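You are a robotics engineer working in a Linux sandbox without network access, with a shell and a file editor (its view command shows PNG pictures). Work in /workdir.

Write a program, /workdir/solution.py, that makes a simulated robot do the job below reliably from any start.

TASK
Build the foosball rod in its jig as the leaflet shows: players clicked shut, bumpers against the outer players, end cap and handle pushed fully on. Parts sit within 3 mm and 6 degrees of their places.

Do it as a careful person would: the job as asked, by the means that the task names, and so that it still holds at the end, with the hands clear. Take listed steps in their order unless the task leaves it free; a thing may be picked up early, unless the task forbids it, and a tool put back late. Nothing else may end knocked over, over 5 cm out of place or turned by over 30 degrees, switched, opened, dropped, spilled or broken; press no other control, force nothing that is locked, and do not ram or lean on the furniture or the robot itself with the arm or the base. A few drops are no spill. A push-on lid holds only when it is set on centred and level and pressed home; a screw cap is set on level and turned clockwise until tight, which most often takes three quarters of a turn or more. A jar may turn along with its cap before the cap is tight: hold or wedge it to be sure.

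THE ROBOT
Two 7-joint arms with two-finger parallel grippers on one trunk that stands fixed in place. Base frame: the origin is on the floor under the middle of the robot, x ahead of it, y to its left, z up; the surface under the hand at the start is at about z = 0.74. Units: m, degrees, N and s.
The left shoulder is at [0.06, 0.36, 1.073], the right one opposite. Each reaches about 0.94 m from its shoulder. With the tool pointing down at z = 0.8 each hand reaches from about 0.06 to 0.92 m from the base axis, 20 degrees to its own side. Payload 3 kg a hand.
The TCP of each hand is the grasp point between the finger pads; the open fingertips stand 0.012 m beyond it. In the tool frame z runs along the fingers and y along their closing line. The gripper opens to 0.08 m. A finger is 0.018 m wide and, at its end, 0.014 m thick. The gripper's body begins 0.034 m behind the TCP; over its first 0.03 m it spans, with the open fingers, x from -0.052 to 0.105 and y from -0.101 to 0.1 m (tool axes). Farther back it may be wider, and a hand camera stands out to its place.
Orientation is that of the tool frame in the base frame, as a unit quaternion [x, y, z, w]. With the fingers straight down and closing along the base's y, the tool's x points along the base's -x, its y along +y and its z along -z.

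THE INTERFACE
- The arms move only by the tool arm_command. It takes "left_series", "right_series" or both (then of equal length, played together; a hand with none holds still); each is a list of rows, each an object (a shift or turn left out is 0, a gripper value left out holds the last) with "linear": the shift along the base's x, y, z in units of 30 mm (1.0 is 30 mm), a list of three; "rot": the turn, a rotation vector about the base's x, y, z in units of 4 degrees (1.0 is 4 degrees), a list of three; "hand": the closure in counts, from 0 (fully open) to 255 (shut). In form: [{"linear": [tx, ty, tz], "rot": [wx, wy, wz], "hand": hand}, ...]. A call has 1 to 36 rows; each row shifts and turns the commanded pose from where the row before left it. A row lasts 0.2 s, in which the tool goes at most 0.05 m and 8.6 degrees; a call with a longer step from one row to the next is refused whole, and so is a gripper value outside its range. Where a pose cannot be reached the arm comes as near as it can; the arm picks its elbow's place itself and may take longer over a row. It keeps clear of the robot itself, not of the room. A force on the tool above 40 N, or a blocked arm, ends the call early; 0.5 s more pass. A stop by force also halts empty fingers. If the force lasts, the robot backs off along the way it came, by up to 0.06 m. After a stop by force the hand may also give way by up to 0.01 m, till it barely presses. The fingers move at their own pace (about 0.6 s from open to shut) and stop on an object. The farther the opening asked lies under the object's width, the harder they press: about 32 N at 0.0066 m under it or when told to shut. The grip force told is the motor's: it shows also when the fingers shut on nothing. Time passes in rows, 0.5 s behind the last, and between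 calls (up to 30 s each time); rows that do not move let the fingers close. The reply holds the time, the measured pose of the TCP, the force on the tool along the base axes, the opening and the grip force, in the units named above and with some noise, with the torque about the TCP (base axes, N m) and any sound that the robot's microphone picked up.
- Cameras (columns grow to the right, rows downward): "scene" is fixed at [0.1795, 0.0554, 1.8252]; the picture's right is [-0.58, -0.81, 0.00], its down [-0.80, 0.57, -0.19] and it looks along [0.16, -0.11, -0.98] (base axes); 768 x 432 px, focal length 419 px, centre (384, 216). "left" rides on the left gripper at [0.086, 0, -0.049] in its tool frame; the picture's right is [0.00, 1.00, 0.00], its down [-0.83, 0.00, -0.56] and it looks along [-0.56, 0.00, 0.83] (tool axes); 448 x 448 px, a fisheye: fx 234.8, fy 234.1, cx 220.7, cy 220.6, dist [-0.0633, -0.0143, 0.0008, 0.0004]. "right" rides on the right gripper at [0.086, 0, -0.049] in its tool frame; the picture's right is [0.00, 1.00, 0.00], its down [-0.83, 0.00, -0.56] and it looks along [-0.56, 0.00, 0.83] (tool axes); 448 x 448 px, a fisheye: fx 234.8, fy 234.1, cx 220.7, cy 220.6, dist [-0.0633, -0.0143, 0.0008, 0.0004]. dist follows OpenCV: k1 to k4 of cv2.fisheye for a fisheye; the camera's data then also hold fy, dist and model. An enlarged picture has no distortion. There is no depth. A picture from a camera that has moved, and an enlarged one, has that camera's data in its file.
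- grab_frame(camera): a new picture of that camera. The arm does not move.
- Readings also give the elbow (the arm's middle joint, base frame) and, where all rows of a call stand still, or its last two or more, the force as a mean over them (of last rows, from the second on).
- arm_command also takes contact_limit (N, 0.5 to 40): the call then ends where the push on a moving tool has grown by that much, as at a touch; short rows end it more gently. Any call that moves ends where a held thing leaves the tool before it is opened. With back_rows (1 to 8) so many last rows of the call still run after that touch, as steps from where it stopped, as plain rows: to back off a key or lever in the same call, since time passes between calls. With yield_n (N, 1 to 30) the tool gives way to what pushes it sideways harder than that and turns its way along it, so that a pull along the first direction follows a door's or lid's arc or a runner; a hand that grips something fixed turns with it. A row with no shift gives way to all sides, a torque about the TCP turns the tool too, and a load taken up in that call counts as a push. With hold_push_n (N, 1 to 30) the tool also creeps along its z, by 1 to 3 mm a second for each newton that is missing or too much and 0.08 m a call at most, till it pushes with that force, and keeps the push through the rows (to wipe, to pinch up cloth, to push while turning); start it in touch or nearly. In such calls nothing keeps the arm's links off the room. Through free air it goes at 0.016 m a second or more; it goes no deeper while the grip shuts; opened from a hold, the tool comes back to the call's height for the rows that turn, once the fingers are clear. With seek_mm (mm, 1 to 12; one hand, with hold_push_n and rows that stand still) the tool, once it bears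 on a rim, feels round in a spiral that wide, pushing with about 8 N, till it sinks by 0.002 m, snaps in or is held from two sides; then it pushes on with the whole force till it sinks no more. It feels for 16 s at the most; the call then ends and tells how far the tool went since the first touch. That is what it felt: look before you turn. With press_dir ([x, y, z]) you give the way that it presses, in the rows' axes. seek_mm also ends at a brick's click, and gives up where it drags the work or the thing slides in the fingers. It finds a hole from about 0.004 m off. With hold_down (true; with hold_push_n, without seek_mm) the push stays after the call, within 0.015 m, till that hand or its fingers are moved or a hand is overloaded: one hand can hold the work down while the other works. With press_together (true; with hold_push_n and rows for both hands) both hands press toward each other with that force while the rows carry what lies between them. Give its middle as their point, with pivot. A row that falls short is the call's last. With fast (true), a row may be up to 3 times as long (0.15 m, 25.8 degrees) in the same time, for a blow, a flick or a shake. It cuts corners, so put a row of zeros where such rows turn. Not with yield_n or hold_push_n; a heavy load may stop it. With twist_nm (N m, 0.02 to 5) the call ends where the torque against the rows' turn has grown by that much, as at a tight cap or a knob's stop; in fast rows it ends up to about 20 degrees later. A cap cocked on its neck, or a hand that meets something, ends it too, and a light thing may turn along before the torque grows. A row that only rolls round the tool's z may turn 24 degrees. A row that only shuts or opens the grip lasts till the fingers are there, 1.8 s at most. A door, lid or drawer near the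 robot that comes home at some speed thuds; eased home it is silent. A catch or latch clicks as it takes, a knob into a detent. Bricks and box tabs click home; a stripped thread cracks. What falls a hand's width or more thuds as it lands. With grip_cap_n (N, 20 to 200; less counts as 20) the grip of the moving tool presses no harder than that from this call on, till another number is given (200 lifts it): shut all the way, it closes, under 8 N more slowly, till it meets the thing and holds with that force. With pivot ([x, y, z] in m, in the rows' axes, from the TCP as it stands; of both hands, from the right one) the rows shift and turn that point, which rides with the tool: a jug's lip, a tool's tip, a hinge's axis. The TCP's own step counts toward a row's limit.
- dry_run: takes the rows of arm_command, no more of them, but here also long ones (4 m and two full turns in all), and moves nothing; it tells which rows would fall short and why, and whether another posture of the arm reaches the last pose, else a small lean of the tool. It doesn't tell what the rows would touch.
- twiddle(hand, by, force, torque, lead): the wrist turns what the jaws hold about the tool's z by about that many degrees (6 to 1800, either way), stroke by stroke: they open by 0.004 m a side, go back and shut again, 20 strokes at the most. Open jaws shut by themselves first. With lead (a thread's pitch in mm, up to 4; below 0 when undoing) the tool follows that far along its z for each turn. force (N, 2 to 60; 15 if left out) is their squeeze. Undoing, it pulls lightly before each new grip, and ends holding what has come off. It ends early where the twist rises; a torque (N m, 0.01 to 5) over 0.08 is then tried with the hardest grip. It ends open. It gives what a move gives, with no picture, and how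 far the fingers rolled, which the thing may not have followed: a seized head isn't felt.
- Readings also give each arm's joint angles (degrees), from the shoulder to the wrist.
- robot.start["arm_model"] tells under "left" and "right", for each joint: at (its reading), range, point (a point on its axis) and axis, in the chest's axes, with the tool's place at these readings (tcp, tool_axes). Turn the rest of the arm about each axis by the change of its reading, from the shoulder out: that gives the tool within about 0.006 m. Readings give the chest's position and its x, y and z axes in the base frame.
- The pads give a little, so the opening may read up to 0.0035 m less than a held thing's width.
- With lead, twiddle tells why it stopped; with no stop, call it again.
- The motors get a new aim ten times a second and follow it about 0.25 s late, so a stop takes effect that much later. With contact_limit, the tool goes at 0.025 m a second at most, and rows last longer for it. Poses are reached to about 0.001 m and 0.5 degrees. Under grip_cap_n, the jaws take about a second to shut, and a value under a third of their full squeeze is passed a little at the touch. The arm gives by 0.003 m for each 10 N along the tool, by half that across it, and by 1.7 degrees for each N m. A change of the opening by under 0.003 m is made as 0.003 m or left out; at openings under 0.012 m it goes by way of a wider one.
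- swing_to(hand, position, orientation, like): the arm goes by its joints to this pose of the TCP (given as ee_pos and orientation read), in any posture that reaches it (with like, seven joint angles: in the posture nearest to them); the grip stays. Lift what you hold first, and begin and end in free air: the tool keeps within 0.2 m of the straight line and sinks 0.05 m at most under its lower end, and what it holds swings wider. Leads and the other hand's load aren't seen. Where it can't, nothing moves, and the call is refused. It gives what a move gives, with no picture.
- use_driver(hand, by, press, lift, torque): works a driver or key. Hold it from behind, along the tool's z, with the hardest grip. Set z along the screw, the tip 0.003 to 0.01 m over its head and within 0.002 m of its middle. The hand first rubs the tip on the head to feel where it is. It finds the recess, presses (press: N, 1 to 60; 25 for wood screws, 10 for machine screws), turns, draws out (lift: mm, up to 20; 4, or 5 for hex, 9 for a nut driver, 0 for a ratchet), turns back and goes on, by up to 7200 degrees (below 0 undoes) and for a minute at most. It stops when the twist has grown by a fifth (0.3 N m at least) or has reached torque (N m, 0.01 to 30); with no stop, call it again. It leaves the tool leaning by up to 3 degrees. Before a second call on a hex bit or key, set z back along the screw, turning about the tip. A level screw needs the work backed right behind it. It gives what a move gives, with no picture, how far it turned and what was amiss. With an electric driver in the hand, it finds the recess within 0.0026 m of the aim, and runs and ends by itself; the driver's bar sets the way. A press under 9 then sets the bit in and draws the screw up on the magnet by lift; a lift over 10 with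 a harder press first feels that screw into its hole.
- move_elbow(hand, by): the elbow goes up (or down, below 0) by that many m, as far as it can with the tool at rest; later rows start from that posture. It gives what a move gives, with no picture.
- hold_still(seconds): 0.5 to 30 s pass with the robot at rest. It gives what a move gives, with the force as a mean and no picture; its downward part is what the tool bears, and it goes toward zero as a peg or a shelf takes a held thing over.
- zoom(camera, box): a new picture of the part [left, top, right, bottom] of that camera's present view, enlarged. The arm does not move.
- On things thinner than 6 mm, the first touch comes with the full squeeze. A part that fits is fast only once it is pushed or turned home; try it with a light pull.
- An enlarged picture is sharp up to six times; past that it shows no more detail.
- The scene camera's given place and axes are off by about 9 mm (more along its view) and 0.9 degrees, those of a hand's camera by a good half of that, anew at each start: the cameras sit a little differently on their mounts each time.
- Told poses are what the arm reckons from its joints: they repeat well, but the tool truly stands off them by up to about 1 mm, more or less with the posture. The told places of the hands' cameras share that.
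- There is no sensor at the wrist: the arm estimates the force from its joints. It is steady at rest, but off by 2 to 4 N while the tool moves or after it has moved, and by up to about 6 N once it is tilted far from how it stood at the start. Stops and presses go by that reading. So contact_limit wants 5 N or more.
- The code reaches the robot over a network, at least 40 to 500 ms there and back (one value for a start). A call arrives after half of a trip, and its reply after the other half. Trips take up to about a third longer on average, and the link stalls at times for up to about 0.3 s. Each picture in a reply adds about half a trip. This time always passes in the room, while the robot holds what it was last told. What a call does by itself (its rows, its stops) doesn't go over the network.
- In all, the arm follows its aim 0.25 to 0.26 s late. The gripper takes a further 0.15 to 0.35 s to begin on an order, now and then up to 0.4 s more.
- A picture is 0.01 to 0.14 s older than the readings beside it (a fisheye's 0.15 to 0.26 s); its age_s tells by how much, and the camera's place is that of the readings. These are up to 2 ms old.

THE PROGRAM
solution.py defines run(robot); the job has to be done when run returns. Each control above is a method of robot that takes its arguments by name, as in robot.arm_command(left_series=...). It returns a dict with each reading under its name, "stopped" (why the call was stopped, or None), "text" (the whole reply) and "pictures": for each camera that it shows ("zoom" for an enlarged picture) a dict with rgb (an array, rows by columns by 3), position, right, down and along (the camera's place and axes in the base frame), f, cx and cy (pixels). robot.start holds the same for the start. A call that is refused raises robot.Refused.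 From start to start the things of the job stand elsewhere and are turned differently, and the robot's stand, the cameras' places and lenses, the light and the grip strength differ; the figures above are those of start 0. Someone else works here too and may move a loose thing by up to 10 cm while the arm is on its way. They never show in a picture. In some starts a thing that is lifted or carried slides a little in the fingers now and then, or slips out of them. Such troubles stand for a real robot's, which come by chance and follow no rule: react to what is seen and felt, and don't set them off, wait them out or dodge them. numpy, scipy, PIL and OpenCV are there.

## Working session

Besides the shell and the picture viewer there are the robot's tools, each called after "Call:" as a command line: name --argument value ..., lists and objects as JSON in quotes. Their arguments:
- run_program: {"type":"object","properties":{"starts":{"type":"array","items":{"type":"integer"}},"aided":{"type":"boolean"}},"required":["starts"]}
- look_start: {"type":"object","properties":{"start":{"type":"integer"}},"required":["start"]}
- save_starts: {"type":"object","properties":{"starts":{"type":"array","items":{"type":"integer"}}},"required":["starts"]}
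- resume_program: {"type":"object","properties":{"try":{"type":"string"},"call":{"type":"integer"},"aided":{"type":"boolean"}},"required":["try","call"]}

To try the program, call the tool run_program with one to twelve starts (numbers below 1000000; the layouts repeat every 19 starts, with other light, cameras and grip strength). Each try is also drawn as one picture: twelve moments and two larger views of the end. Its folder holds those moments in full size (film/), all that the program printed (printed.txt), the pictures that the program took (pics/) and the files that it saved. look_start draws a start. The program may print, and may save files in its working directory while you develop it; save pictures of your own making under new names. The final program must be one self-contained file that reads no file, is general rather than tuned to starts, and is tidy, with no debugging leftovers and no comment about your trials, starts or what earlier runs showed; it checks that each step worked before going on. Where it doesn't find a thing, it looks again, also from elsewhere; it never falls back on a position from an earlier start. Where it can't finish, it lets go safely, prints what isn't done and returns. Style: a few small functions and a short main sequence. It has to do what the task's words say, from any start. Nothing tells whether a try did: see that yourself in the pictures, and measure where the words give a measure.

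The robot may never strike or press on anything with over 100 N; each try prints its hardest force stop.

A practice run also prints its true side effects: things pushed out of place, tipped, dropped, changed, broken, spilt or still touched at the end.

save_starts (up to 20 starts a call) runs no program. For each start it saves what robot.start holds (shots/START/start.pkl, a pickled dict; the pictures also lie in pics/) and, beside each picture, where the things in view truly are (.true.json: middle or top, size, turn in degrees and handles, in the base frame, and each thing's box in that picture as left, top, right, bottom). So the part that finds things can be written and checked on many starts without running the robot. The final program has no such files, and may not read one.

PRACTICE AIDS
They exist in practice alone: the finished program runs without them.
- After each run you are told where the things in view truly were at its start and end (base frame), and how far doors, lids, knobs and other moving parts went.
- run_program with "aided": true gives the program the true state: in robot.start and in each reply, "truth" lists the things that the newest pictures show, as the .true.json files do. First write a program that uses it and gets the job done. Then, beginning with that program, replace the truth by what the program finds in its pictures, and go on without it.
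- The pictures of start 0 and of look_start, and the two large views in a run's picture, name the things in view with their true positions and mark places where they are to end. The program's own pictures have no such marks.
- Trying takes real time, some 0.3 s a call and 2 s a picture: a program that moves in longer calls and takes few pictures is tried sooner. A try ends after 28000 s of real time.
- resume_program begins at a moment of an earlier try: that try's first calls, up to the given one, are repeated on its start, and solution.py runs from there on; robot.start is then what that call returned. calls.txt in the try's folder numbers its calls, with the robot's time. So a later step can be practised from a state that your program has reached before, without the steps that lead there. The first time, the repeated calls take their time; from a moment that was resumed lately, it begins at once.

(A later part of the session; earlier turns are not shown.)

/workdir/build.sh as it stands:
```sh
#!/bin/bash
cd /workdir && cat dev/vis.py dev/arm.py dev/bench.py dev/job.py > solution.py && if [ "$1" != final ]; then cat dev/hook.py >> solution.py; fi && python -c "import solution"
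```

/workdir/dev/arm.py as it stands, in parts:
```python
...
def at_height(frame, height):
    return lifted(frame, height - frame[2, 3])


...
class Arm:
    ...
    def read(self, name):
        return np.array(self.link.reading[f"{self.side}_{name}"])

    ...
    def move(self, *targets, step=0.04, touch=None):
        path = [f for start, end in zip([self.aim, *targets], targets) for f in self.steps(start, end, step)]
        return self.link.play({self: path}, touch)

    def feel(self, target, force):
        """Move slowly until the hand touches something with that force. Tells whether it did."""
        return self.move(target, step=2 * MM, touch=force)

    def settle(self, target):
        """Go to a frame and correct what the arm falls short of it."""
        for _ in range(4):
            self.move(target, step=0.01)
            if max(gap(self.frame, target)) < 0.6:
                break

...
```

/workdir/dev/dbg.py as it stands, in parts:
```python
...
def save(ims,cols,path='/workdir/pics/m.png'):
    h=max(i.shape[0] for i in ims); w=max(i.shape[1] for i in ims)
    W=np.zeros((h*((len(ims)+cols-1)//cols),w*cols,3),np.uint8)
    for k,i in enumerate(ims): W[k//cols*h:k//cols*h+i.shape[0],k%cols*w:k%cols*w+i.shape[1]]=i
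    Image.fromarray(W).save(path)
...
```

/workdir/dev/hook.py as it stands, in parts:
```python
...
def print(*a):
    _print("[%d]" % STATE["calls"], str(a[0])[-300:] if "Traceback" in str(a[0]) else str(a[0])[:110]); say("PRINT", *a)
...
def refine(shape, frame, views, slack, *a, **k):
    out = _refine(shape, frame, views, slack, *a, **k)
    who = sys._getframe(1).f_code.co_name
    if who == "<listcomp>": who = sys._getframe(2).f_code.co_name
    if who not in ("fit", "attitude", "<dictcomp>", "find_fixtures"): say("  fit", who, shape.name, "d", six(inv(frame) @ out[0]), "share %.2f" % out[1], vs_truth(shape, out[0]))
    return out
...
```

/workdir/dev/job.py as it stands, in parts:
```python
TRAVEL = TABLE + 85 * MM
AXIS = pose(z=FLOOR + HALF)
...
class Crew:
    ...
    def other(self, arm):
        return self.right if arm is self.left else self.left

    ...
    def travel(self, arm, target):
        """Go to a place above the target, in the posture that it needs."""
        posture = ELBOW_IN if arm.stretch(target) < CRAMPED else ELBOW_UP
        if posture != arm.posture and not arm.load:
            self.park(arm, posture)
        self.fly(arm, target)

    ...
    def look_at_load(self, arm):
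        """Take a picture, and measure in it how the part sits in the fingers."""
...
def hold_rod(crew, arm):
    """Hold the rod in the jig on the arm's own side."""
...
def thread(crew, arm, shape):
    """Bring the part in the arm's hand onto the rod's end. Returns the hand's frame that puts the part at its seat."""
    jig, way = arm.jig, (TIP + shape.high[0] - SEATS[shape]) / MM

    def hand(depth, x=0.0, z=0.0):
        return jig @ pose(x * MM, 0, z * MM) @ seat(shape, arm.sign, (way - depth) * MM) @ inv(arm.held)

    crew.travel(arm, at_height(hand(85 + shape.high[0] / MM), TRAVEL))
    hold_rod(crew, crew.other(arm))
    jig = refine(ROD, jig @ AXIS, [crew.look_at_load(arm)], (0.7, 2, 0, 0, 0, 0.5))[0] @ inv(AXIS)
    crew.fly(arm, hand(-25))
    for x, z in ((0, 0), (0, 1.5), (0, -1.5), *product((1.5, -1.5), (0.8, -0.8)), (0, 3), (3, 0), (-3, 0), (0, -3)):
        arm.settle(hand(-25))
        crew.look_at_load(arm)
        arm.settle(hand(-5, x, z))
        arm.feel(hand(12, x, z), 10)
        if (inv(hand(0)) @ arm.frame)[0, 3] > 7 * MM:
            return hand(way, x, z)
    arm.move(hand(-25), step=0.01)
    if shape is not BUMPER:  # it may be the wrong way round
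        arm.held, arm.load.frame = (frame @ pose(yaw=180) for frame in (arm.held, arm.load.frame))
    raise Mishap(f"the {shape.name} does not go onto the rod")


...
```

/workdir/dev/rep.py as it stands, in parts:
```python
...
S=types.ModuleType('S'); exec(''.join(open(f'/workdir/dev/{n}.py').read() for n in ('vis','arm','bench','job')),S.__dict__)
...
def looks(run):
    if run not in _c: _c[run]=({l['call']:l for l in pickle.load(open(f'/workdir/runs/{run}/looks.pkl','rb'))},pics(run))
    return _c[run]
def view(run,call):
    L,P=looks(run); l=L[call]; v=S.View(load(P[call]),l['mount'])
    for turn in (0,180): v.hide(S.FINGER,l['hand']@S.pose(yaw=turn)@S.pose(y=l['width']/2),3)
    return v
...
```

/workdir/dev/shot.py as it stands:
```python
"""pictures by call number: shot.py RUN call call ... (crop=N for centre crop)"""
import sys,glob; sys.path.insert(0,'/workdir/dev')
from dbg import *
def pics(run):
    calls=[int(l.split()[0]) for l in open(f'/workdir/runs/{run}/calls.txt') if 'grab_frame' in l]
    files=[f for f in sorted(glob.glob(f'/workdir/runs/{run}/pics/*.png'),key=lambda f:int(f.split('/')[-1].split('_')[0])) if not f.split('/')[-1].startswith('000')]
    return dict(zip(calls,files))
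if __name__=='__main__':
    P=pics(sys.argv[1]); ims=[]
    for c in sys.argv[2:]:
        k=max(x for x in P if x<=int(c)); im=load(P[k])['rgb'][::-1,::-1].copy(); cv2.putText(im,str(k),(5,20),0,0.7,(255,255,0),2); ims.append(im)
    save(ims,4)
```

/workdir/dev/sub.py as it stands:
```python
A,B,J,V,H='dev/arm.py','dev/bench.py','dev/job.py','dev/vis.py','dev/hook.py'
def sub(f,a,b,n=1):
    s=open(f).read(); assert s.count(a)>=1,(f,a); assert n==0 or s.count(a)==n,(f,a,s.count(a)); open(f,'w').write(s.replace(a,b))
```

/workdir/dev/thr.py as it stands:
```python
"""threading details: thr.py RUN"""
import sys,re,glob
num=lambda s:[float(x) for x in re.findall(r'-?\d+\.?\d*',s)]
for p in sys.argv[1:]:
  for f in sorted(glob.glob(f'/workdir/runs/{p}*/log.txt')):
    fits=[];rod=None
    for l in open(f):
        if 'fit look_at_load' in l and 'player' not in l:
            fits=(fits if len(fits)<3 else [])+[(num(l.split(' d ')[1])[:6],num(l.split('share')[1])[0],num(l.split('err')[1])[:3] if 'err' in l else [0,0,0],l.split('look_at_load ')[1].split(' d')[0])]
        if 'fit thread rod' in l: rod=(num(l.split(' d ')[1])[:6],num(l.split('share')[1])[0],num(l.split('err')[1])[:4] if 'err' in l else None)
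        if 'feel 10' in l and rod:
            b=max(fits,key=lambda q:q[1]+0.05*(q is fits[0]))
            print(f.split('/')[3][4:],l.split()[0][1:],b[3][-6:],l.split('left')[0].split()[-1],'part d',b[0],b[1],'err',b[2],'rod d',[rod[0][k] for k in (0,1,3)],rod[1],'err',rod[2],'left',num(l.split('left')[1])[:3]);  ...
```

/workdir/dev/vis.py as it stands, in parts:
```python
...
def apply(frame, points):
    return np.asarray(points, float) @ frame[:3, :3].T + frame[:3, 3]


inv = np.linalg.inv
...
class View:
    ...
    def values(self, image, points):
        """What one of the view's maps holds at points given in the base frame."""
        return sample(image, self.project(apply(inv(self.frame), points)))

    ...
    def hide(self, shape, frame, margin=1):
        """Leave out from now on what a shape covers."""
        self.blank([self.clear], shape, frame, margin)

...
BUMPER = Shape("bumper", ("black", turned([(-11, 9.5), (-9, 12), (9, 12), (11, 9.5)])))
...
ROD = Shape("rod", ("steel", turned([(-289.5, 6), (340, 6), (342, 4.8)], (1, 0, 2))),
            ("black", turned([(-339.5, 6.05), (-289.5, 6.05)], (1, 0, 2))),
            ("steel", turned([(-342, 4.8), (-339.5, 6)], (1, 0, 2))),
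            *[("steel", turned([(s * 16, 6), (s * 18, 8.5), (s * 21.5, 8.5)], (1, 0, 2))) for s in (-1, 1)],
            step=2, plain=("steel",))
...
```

View /workdir/pics/m.png

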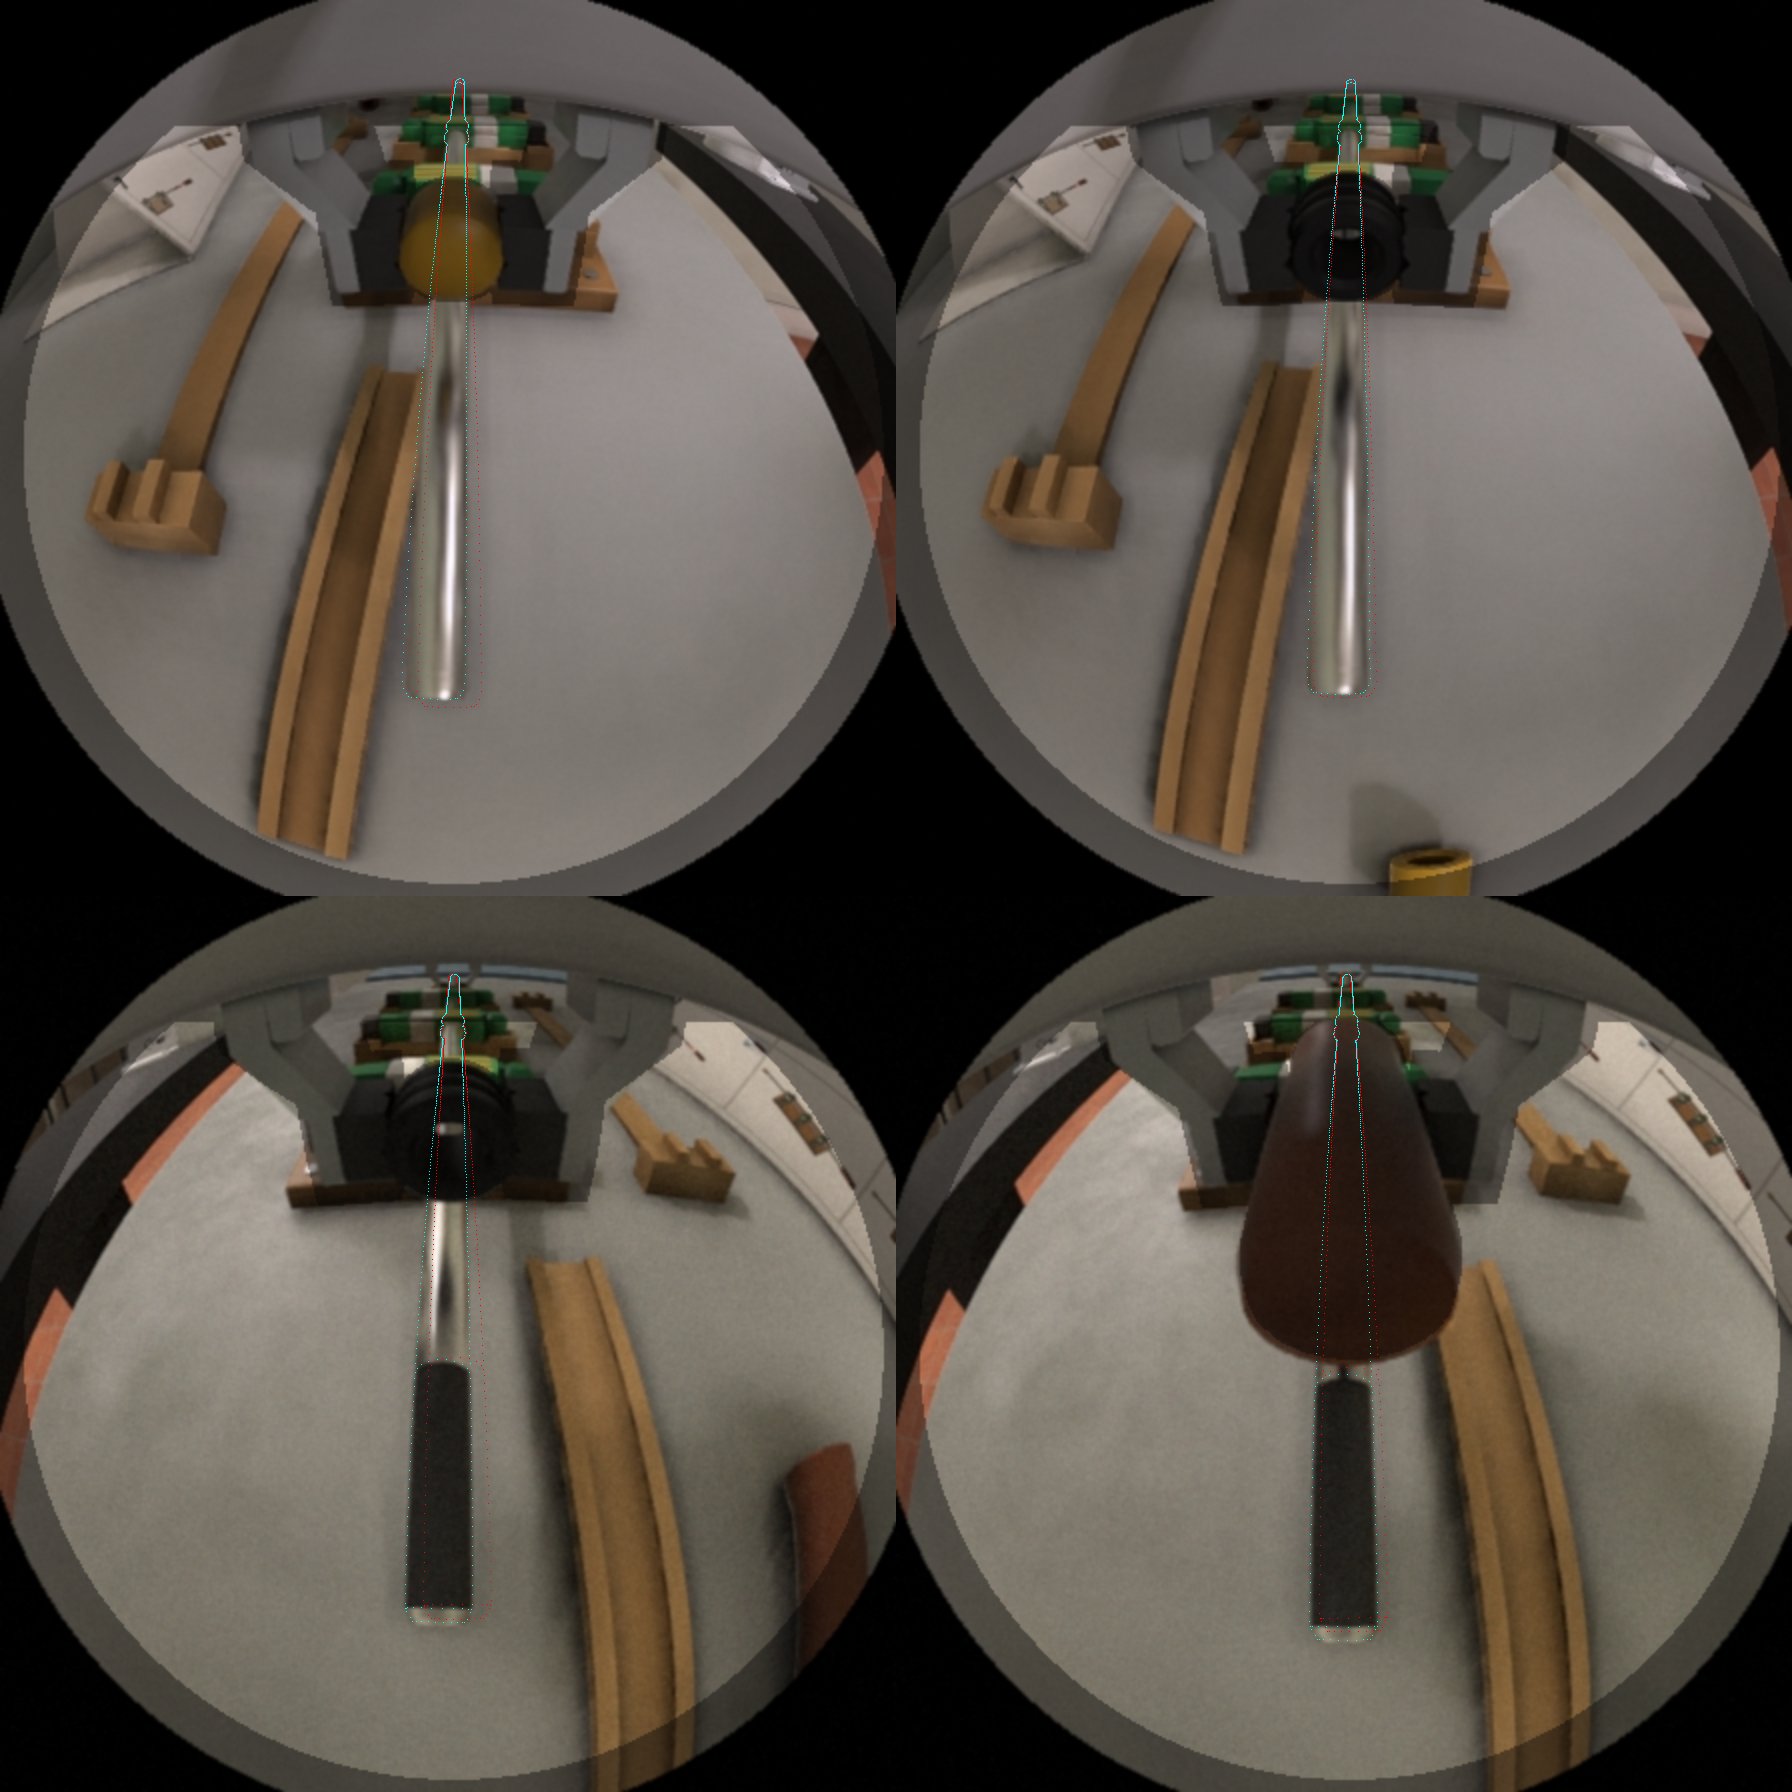

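```bash
cd /workdir && cat > dev/tip2.py <<'EOF'
"""unwrapped rod ends: tip2.py RUNPREFIX..."""
import sys,re; sys.path.insert(0,'/workdir/dev')
from rep import *
MM=S.MM
def cases(prefixes,side='left'):
    for p in prefixes:
        for f in sorted(glob.glob(f'/workdir/runs/{p}*/log.txt')):
            run=f.split('/')[3]
            for l in open(f):
                if 'fit thread rod' in l:
                    c=int(l[1:].split()[0]); L=looks(run)[0][c]
                    if L['side']==side: yield run,c,L
def unwrap(v,rod,sign):
    x,y=np.meshgrid(np.arange(-14,14.1,0.25),np.arange(-60,20,0.5))
    pts=np.stack([x*MM,sign*(S.TIP+y*MM),0*x],-1)
    return v.values(v.rgb,S.apply(rod,pts))
if __name__=='__main__':
    ims=[]
    for run,c,L in cases(sys.argv[1:]):
        v=view(run,c); g=L['jig']@S.AXIS; u=unwrap(v,g,1)
        ims.append(cv2.resize(np.clip(u*1.3,0,255).astype('u1'),None,fx=3,fy=3))
    save(ims,6)
EOF
python dev/tip2.py 056
```

```text
(no output)
```

View /workdir/pics/m.png

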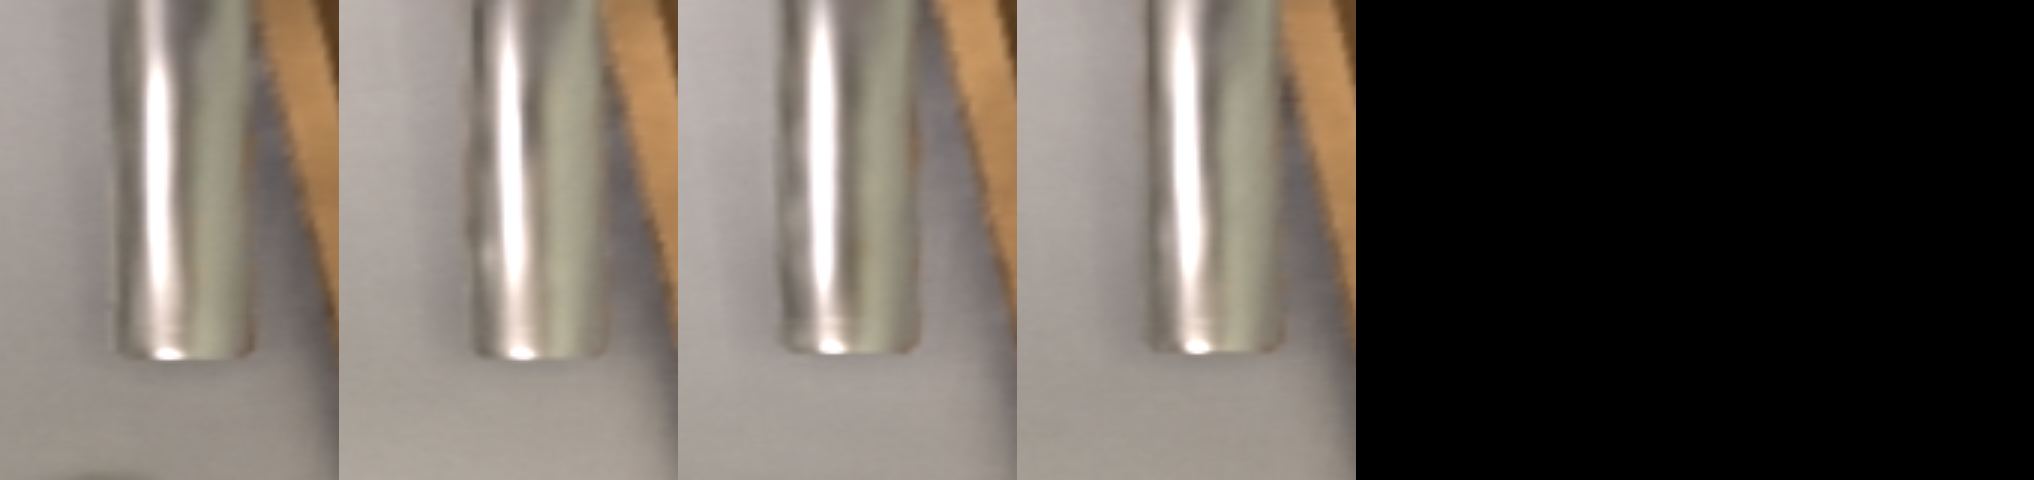

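```bash
cd /workdir && grep -n "def thread" -A22 dev/old55/job.py; python dev/thr.py 047 048 049 055 | grep " l part" | python -c "
import sys,re
import numpy as np
o=[]
for l in sys.stdin:
    d=[float(x) for x in re.findall(r'-?\d+\.?\d*',l.split('rod d')[1])[:4]]
    left=float(re.findall(r'-?\d+\.?\d*',l.split('left')[1])[0])
    o.append('%s%+.1f/%.2f%s'%('B' if 'bumper' in l else 'C',d[0]-342*np.radians(d[2]),d[3],'' if left>-5 else ' FAIL'))
print(len(o),' '.join(o))"
```

```text
538:def thread(crew, arm, shape):
539-    """Bring the part in the arm's hand onto the rod's end. Returns the hand's frame that puts the part at its seat."""
540-    jig, way = arm.jig, (TIP + shape.high[0] - SEATS[shape]) / MM
541-
542-    def hand(depth, x=0.0, z=0.0):
543-        return jig @ pose(x * MM, 0, z * MM) @ seat(shape, arm.sign, (way - depth) * MM) @ inv(arm.held)
544-
545-    crew.travel(arm, hand(-25))
546-    hold_rod(crew, crew.other(arm))
547-    for x, z in ((0, 0), (0, 1.5), (0, -1.5), (1.5, 0), (-1.5, 0), (0, 3), (0, -3), (3, 0), (-3, 0)):
548-        arm.settle(hand(-25))
549-        jig = refine(ROD, jig @ AXIS, [crew.look_at_load(arm)], (2, 2, 0, 0, 0, 0.2))[0] @ inv(AXIS)
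550-        arm.settle(hand(-5, x, z))
551-        arm.feel(hand(12, x, z), 10)
552-        if (inv(hand(0)) @ arm.frame)[0, 3] > 7 * MM:
553-            return hand(way, x, z)
554-    arm.move(hand(-25), step=0.01)
555-    if shape is not BUMPER:  # it may be the wrong way round
556-        arm.held, arm.load.frame = (frame @ pose(yaw=180) for frame in (arm.held, arm.load.frame))
557-    raise Mishap(f"the {shape.name} does not go onto the rod")
558-
559-
560:def threaded(crew, shape, arm):
561-    """The part of this kind that the map has on the arm's half of the rod, or None."""
562-    return next((thing for thing in crew.bench.built if thing.shape is shape and (thing.frame - crew.jig)[1, 3] * arm.sign > 0), None)
563-
564-
565-def still_on(crew, arm, thing):
566-    """Look for a part along the arm's half of the rod, and bring the map up to date. Tells whether it is there."""
567-    view, shape = crew.view(arm, crew.lookout(arm, 0.02, 0.27, 0.27, 0, 5)), thing.shape
568-    places = [Thing(shape, arm.jig @ seat(shape, arm.sign, short)) for short in np.arange(0, TIP + shape.high[0] - SEATS[shape], 2 * MM)]
569-    best = max(places, key=lambda place: place.shows(view, view.maps))
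570-    if best.shows(view, view.maps) > (0.75 if shape is BUMPER else 0.5):
571-        thing.frame = best.frame
572-        return True
573-    crew.bench.built.remove(thing)
574-    crew.bench.lost_at = thing.frame
575-    return False
576-
577-
578-def slide_on(crew, shape, arm):
579-    """Slide a round part onto the arm's end of the rod while the other hand holds the rod, unless it is on already."""
580-    thing, goal = threaded(crew, shape, arm), crew.jig @ seat(shape, arm.sign)
581-    if thing and (not crew.setbacks or still_on(crew, arm, thing)):
582-        return
54 B+1.8/0.81 C+1.9/0.76 B-0.2/0.83 C+0.4/0.82 B+0.5/0.78 C-0.3/0.82 B-1.8/0.83 C-0.1/0.80 B-0.8/0.63 C+0.5/0.74 B+3.0/0.68 C+3.0/0.76 B-0.9/0.84 C+0.0/0.91 B-0.3/0.87 C-0.2/0.80 B+0.6/0.76 C+3.9/0.74 B+0.2/0.63 C+0.6/0.74 B-0.1/0.73 C+0.3/0.79 B+0.5/0.78 C+0.6/0.79 B+0.2/0.71 C+0.7/0.66 B+0.8/0.71 C+2.0/0.71 B+1.5/0.73 C+2.2/0.72 B+0.2/0.72 C+0.5/0.73 B+0.1/0.90 C+0.8/0.70 B+0.2/0.61 C+1.2/0.66 B-2.1/0.80 C-2.0/0.72 B-1.0/0.73 C-0.1/0.79 B+0.7/0.84 C+1.6/0.85 B+0.0/0.91 C+0.7/0.88 B-0.6/0.84 C-0.3/0.74 B-0.7/0.51 C+0.9/0.42 B-1.3/0.80 C+0.3/0.65 B+1.8/0.85 C+1.1/0.92 B-1.6/0.70 C-0.5/0.73
```

```bash
cd /workdir && cat > /tmp/e.py <<'EOF'
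exec(open('dev/sub.py').read())
s=open('dev/job.py').read()
a=s.index("    crew.travel(arm, at_height(hand(85 + shape.high[0] / MM), TRAVEL))")
b=s.index("    if shape is not BUMPER:  # it may be the wrong way round")
s=s[:a]+'''    to_lookout = [hand(-25)]
    if arm is crew.right:  # the bare end shows best from behind, the black one from above
        to_lookout += [at_height(hand(depth), TRAVEL) for depth in (-25, 85 + shape.high[0] / MM)]
    crew.travel(arm, to_lookout[-1])
    hold_rod(crew, crew.other(arm))
    for x, z in sorted(product((0, 1.3, -1.3, 2.6, -2.6), repeat=2), key=np.linalg.norm)[:13]:
        arm.settle(to_lookout[-1])
        jig = refine(ROD, jig @ AXIS, [crew.look_at_load(arm)], (1.2, 2, 0, 0, 0, 0.35))[0] @ inv(AXIS)
        arm.move(*to_lookout[::-1], step=0.02)
        arm.settle(hand(-5, x, z))
        arm.feel(hand(12, x, z), 10)
        if (inv(hand(0)) @ arm.frame)[0, 3] > 7 * MM:
            return hand(way, x, z)
        arm.move(*to_lookout, step=0.015)
'''+s[b:]
open('dev/job.py','w').write(s)
EOF
python /tmp/e.py && ./build.sh && cat > dev/tip3.py <<'EOF'
import sys,re; sys.path.insert(0,'/workdir/dev')
from tip2 import *
out=[]
for run,c,L in cases(sys.argv[2:],sys.argv[1]):
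    v=view(run,c); g=L['jig']@S.AXIS; sg=1 if sys.argv[1]=='left' else -1
    v.hide(SH[L['load'][0]], L['hand']@L['load'][1])
    r=[S.apply(S.inv(g)@S.refine(S.ROD,g,[v],sl)[0],[0,sg*S.TIP,0])[0]/MM for sl in ((2,2,0,0,0,0.2),(1.2,2,0,0,0,0.35),(0.7,2,0,0,0,0.5))]
    out.append('%.1f/%.1f/%.1f'%tuple(r))
print(' '.join(out))
EOF
python dev/tip3.py left 047 048 049 055; python dev/tip3.py right 056
```

```text
2.0/2.1/2.2 2.2/2.5/2.7 -0.4/-0.4/-0.4 0.5/0.6/0.6 0.4/0.4/0.4 0.0/-0.0/0.0 -1.7/-1.8/-1.8 -0.2/-0.2/-0.2 -1.0/-1.2/-1.2 0.5/0.5/0.5 3.0/3.2/3.3 3.1/3.2/3.3 -1.2/-1.3/-1.3 0.1/0.1/0.1 -0.3/-0.3/-0.4 -0.1/-0.1/-0.1 0.7/0.7/0.7 3.6/3.8/3.9 0.1/0.1/0.1 0.8/0.9/0.9 -0.2/-0.2/-0.2 0.3/0.3/0.3 0.6/0.6/0.6 0.5/0.6/0.6 0.2/0.2/0.3 0.8/0.8/0.8 0.8/0.8/0.9 1.8/2.0/2.1 1.0/1.3/1.4 2.2/2.3/2.4 0.3/0.4/0.4 0.5/0.5/0.6 0.1/0.1/0.1 0.9/0.9/1.0 0.1/0.1/0.1 1.3/1.4/1.5 -2.0/-2.2/-2.2 -2.0/-2.1/-2.1 -0.7/-0.8/-0.8 -0.4/-0.4/-0.4 0.8/0.9/0.9 1.4/1.5/1.5 -0.2/-0.3/-0.3 0.4/0.5/0.5 -0.5/-0.5/-0.5 -0.5/-0.6/-0.6 -1.0/-1.0/-1.1 1.2/1.3/1.3 -1.0/-1.1/-1.1 0.3/0.4/0.4 1.5/1.6/1.7 1.2/1.3/1.3 -1.4/-1.5/-1.6 -0.7/-0.8/-0.8
-3.3/-3.3/-3.4 -1.7/-1.8/-1.8
```

Call:
run_program --starts '[61]' --aided true

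```text
start 61: the program ran to its end; ended at 764 s after 533 calls; force stops 0; side effects: none; picture: runs/057_start61/film.png
truly, at the start (base frame, m): player back middle [0.37, -0.124, 0.748], turned 33.0 degrees; player back middle [0.429, 0.223, 0.748], turned -74.0 degrees; player back middle [0.359, 0.062, 0.748], turned 152.0 degrees; steel rod middle [0.622, 0.019, 0.768], turned 2.0 degrees; rubber bumper middle [0.534, 0.211, 0.757], turned 83.0 degrees; rubber bumper middle [0.554, -0.298, 0.757], turned 3.0 degrees; end cap middle [0.544, 0.298, 0.756], turned -97.0 degrees; striped player front middle [0.408, -0.325, 0.745], turned 128.0 degrees; striped player front middle [0.395, -0.551, 0.745], turned 48.0 degrees; striped player front middle [0.496, -0.394, 0.745], turned -175.0 degrees; rod handle middle [0.56, -0.4, 0.76], turned 95.0 degrees; long parts rest middle [0.559, -0.368, 0.744], turned -87.0 degrees; short parts rest middle [0.539, 0.256, 0.744], turned -97.0 degrees; rod rest middle [0.623, 0.019, 0.754], turned -88.0 degrees; leaflet middle [0.827, -0.129, 0.873], turned -76.0 degrees
truly, at the end (base frame, m): player back middle [0.497, -0.18, 0.778], turned -90.0 degrees; player back middle [0.498, 0.079, 0.778], turned -90.0 degrees; player back middle [0.498, -0.05, 0.778], turned -90.0 degrees; steel rod middle [0.509, -0.049, 0.781], turned 0.0 degrees; rubber bumper middle [0.509, 0.105, 0.78], turned 0.0 degrees; rubber bumper middle [0.509, -0.206, 0.78], turned 180.0 degrees; end cap middle [0.51, 0.287, 0.78], turned 0.0 degrees; striped player front middle [0.498, 0.079, 0.787], turned -89.0 degrees; striped player front middle [0.497, -0.179, 0.787], turned -91.0 degrees; striped player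 front middle [0.498, -0.05, 0.787], turned -90.0 degrees; rod handle middle [0.509, -0.387, 0.781], turned 0.0 degrees; long parts rest middle [0.556, -0.368, 0.744], turned -87.0 degrees; short parts rest middle [0.54, 0.256, 0.744], turned -96.0 degrees
[532] The foosball rod is built.
```

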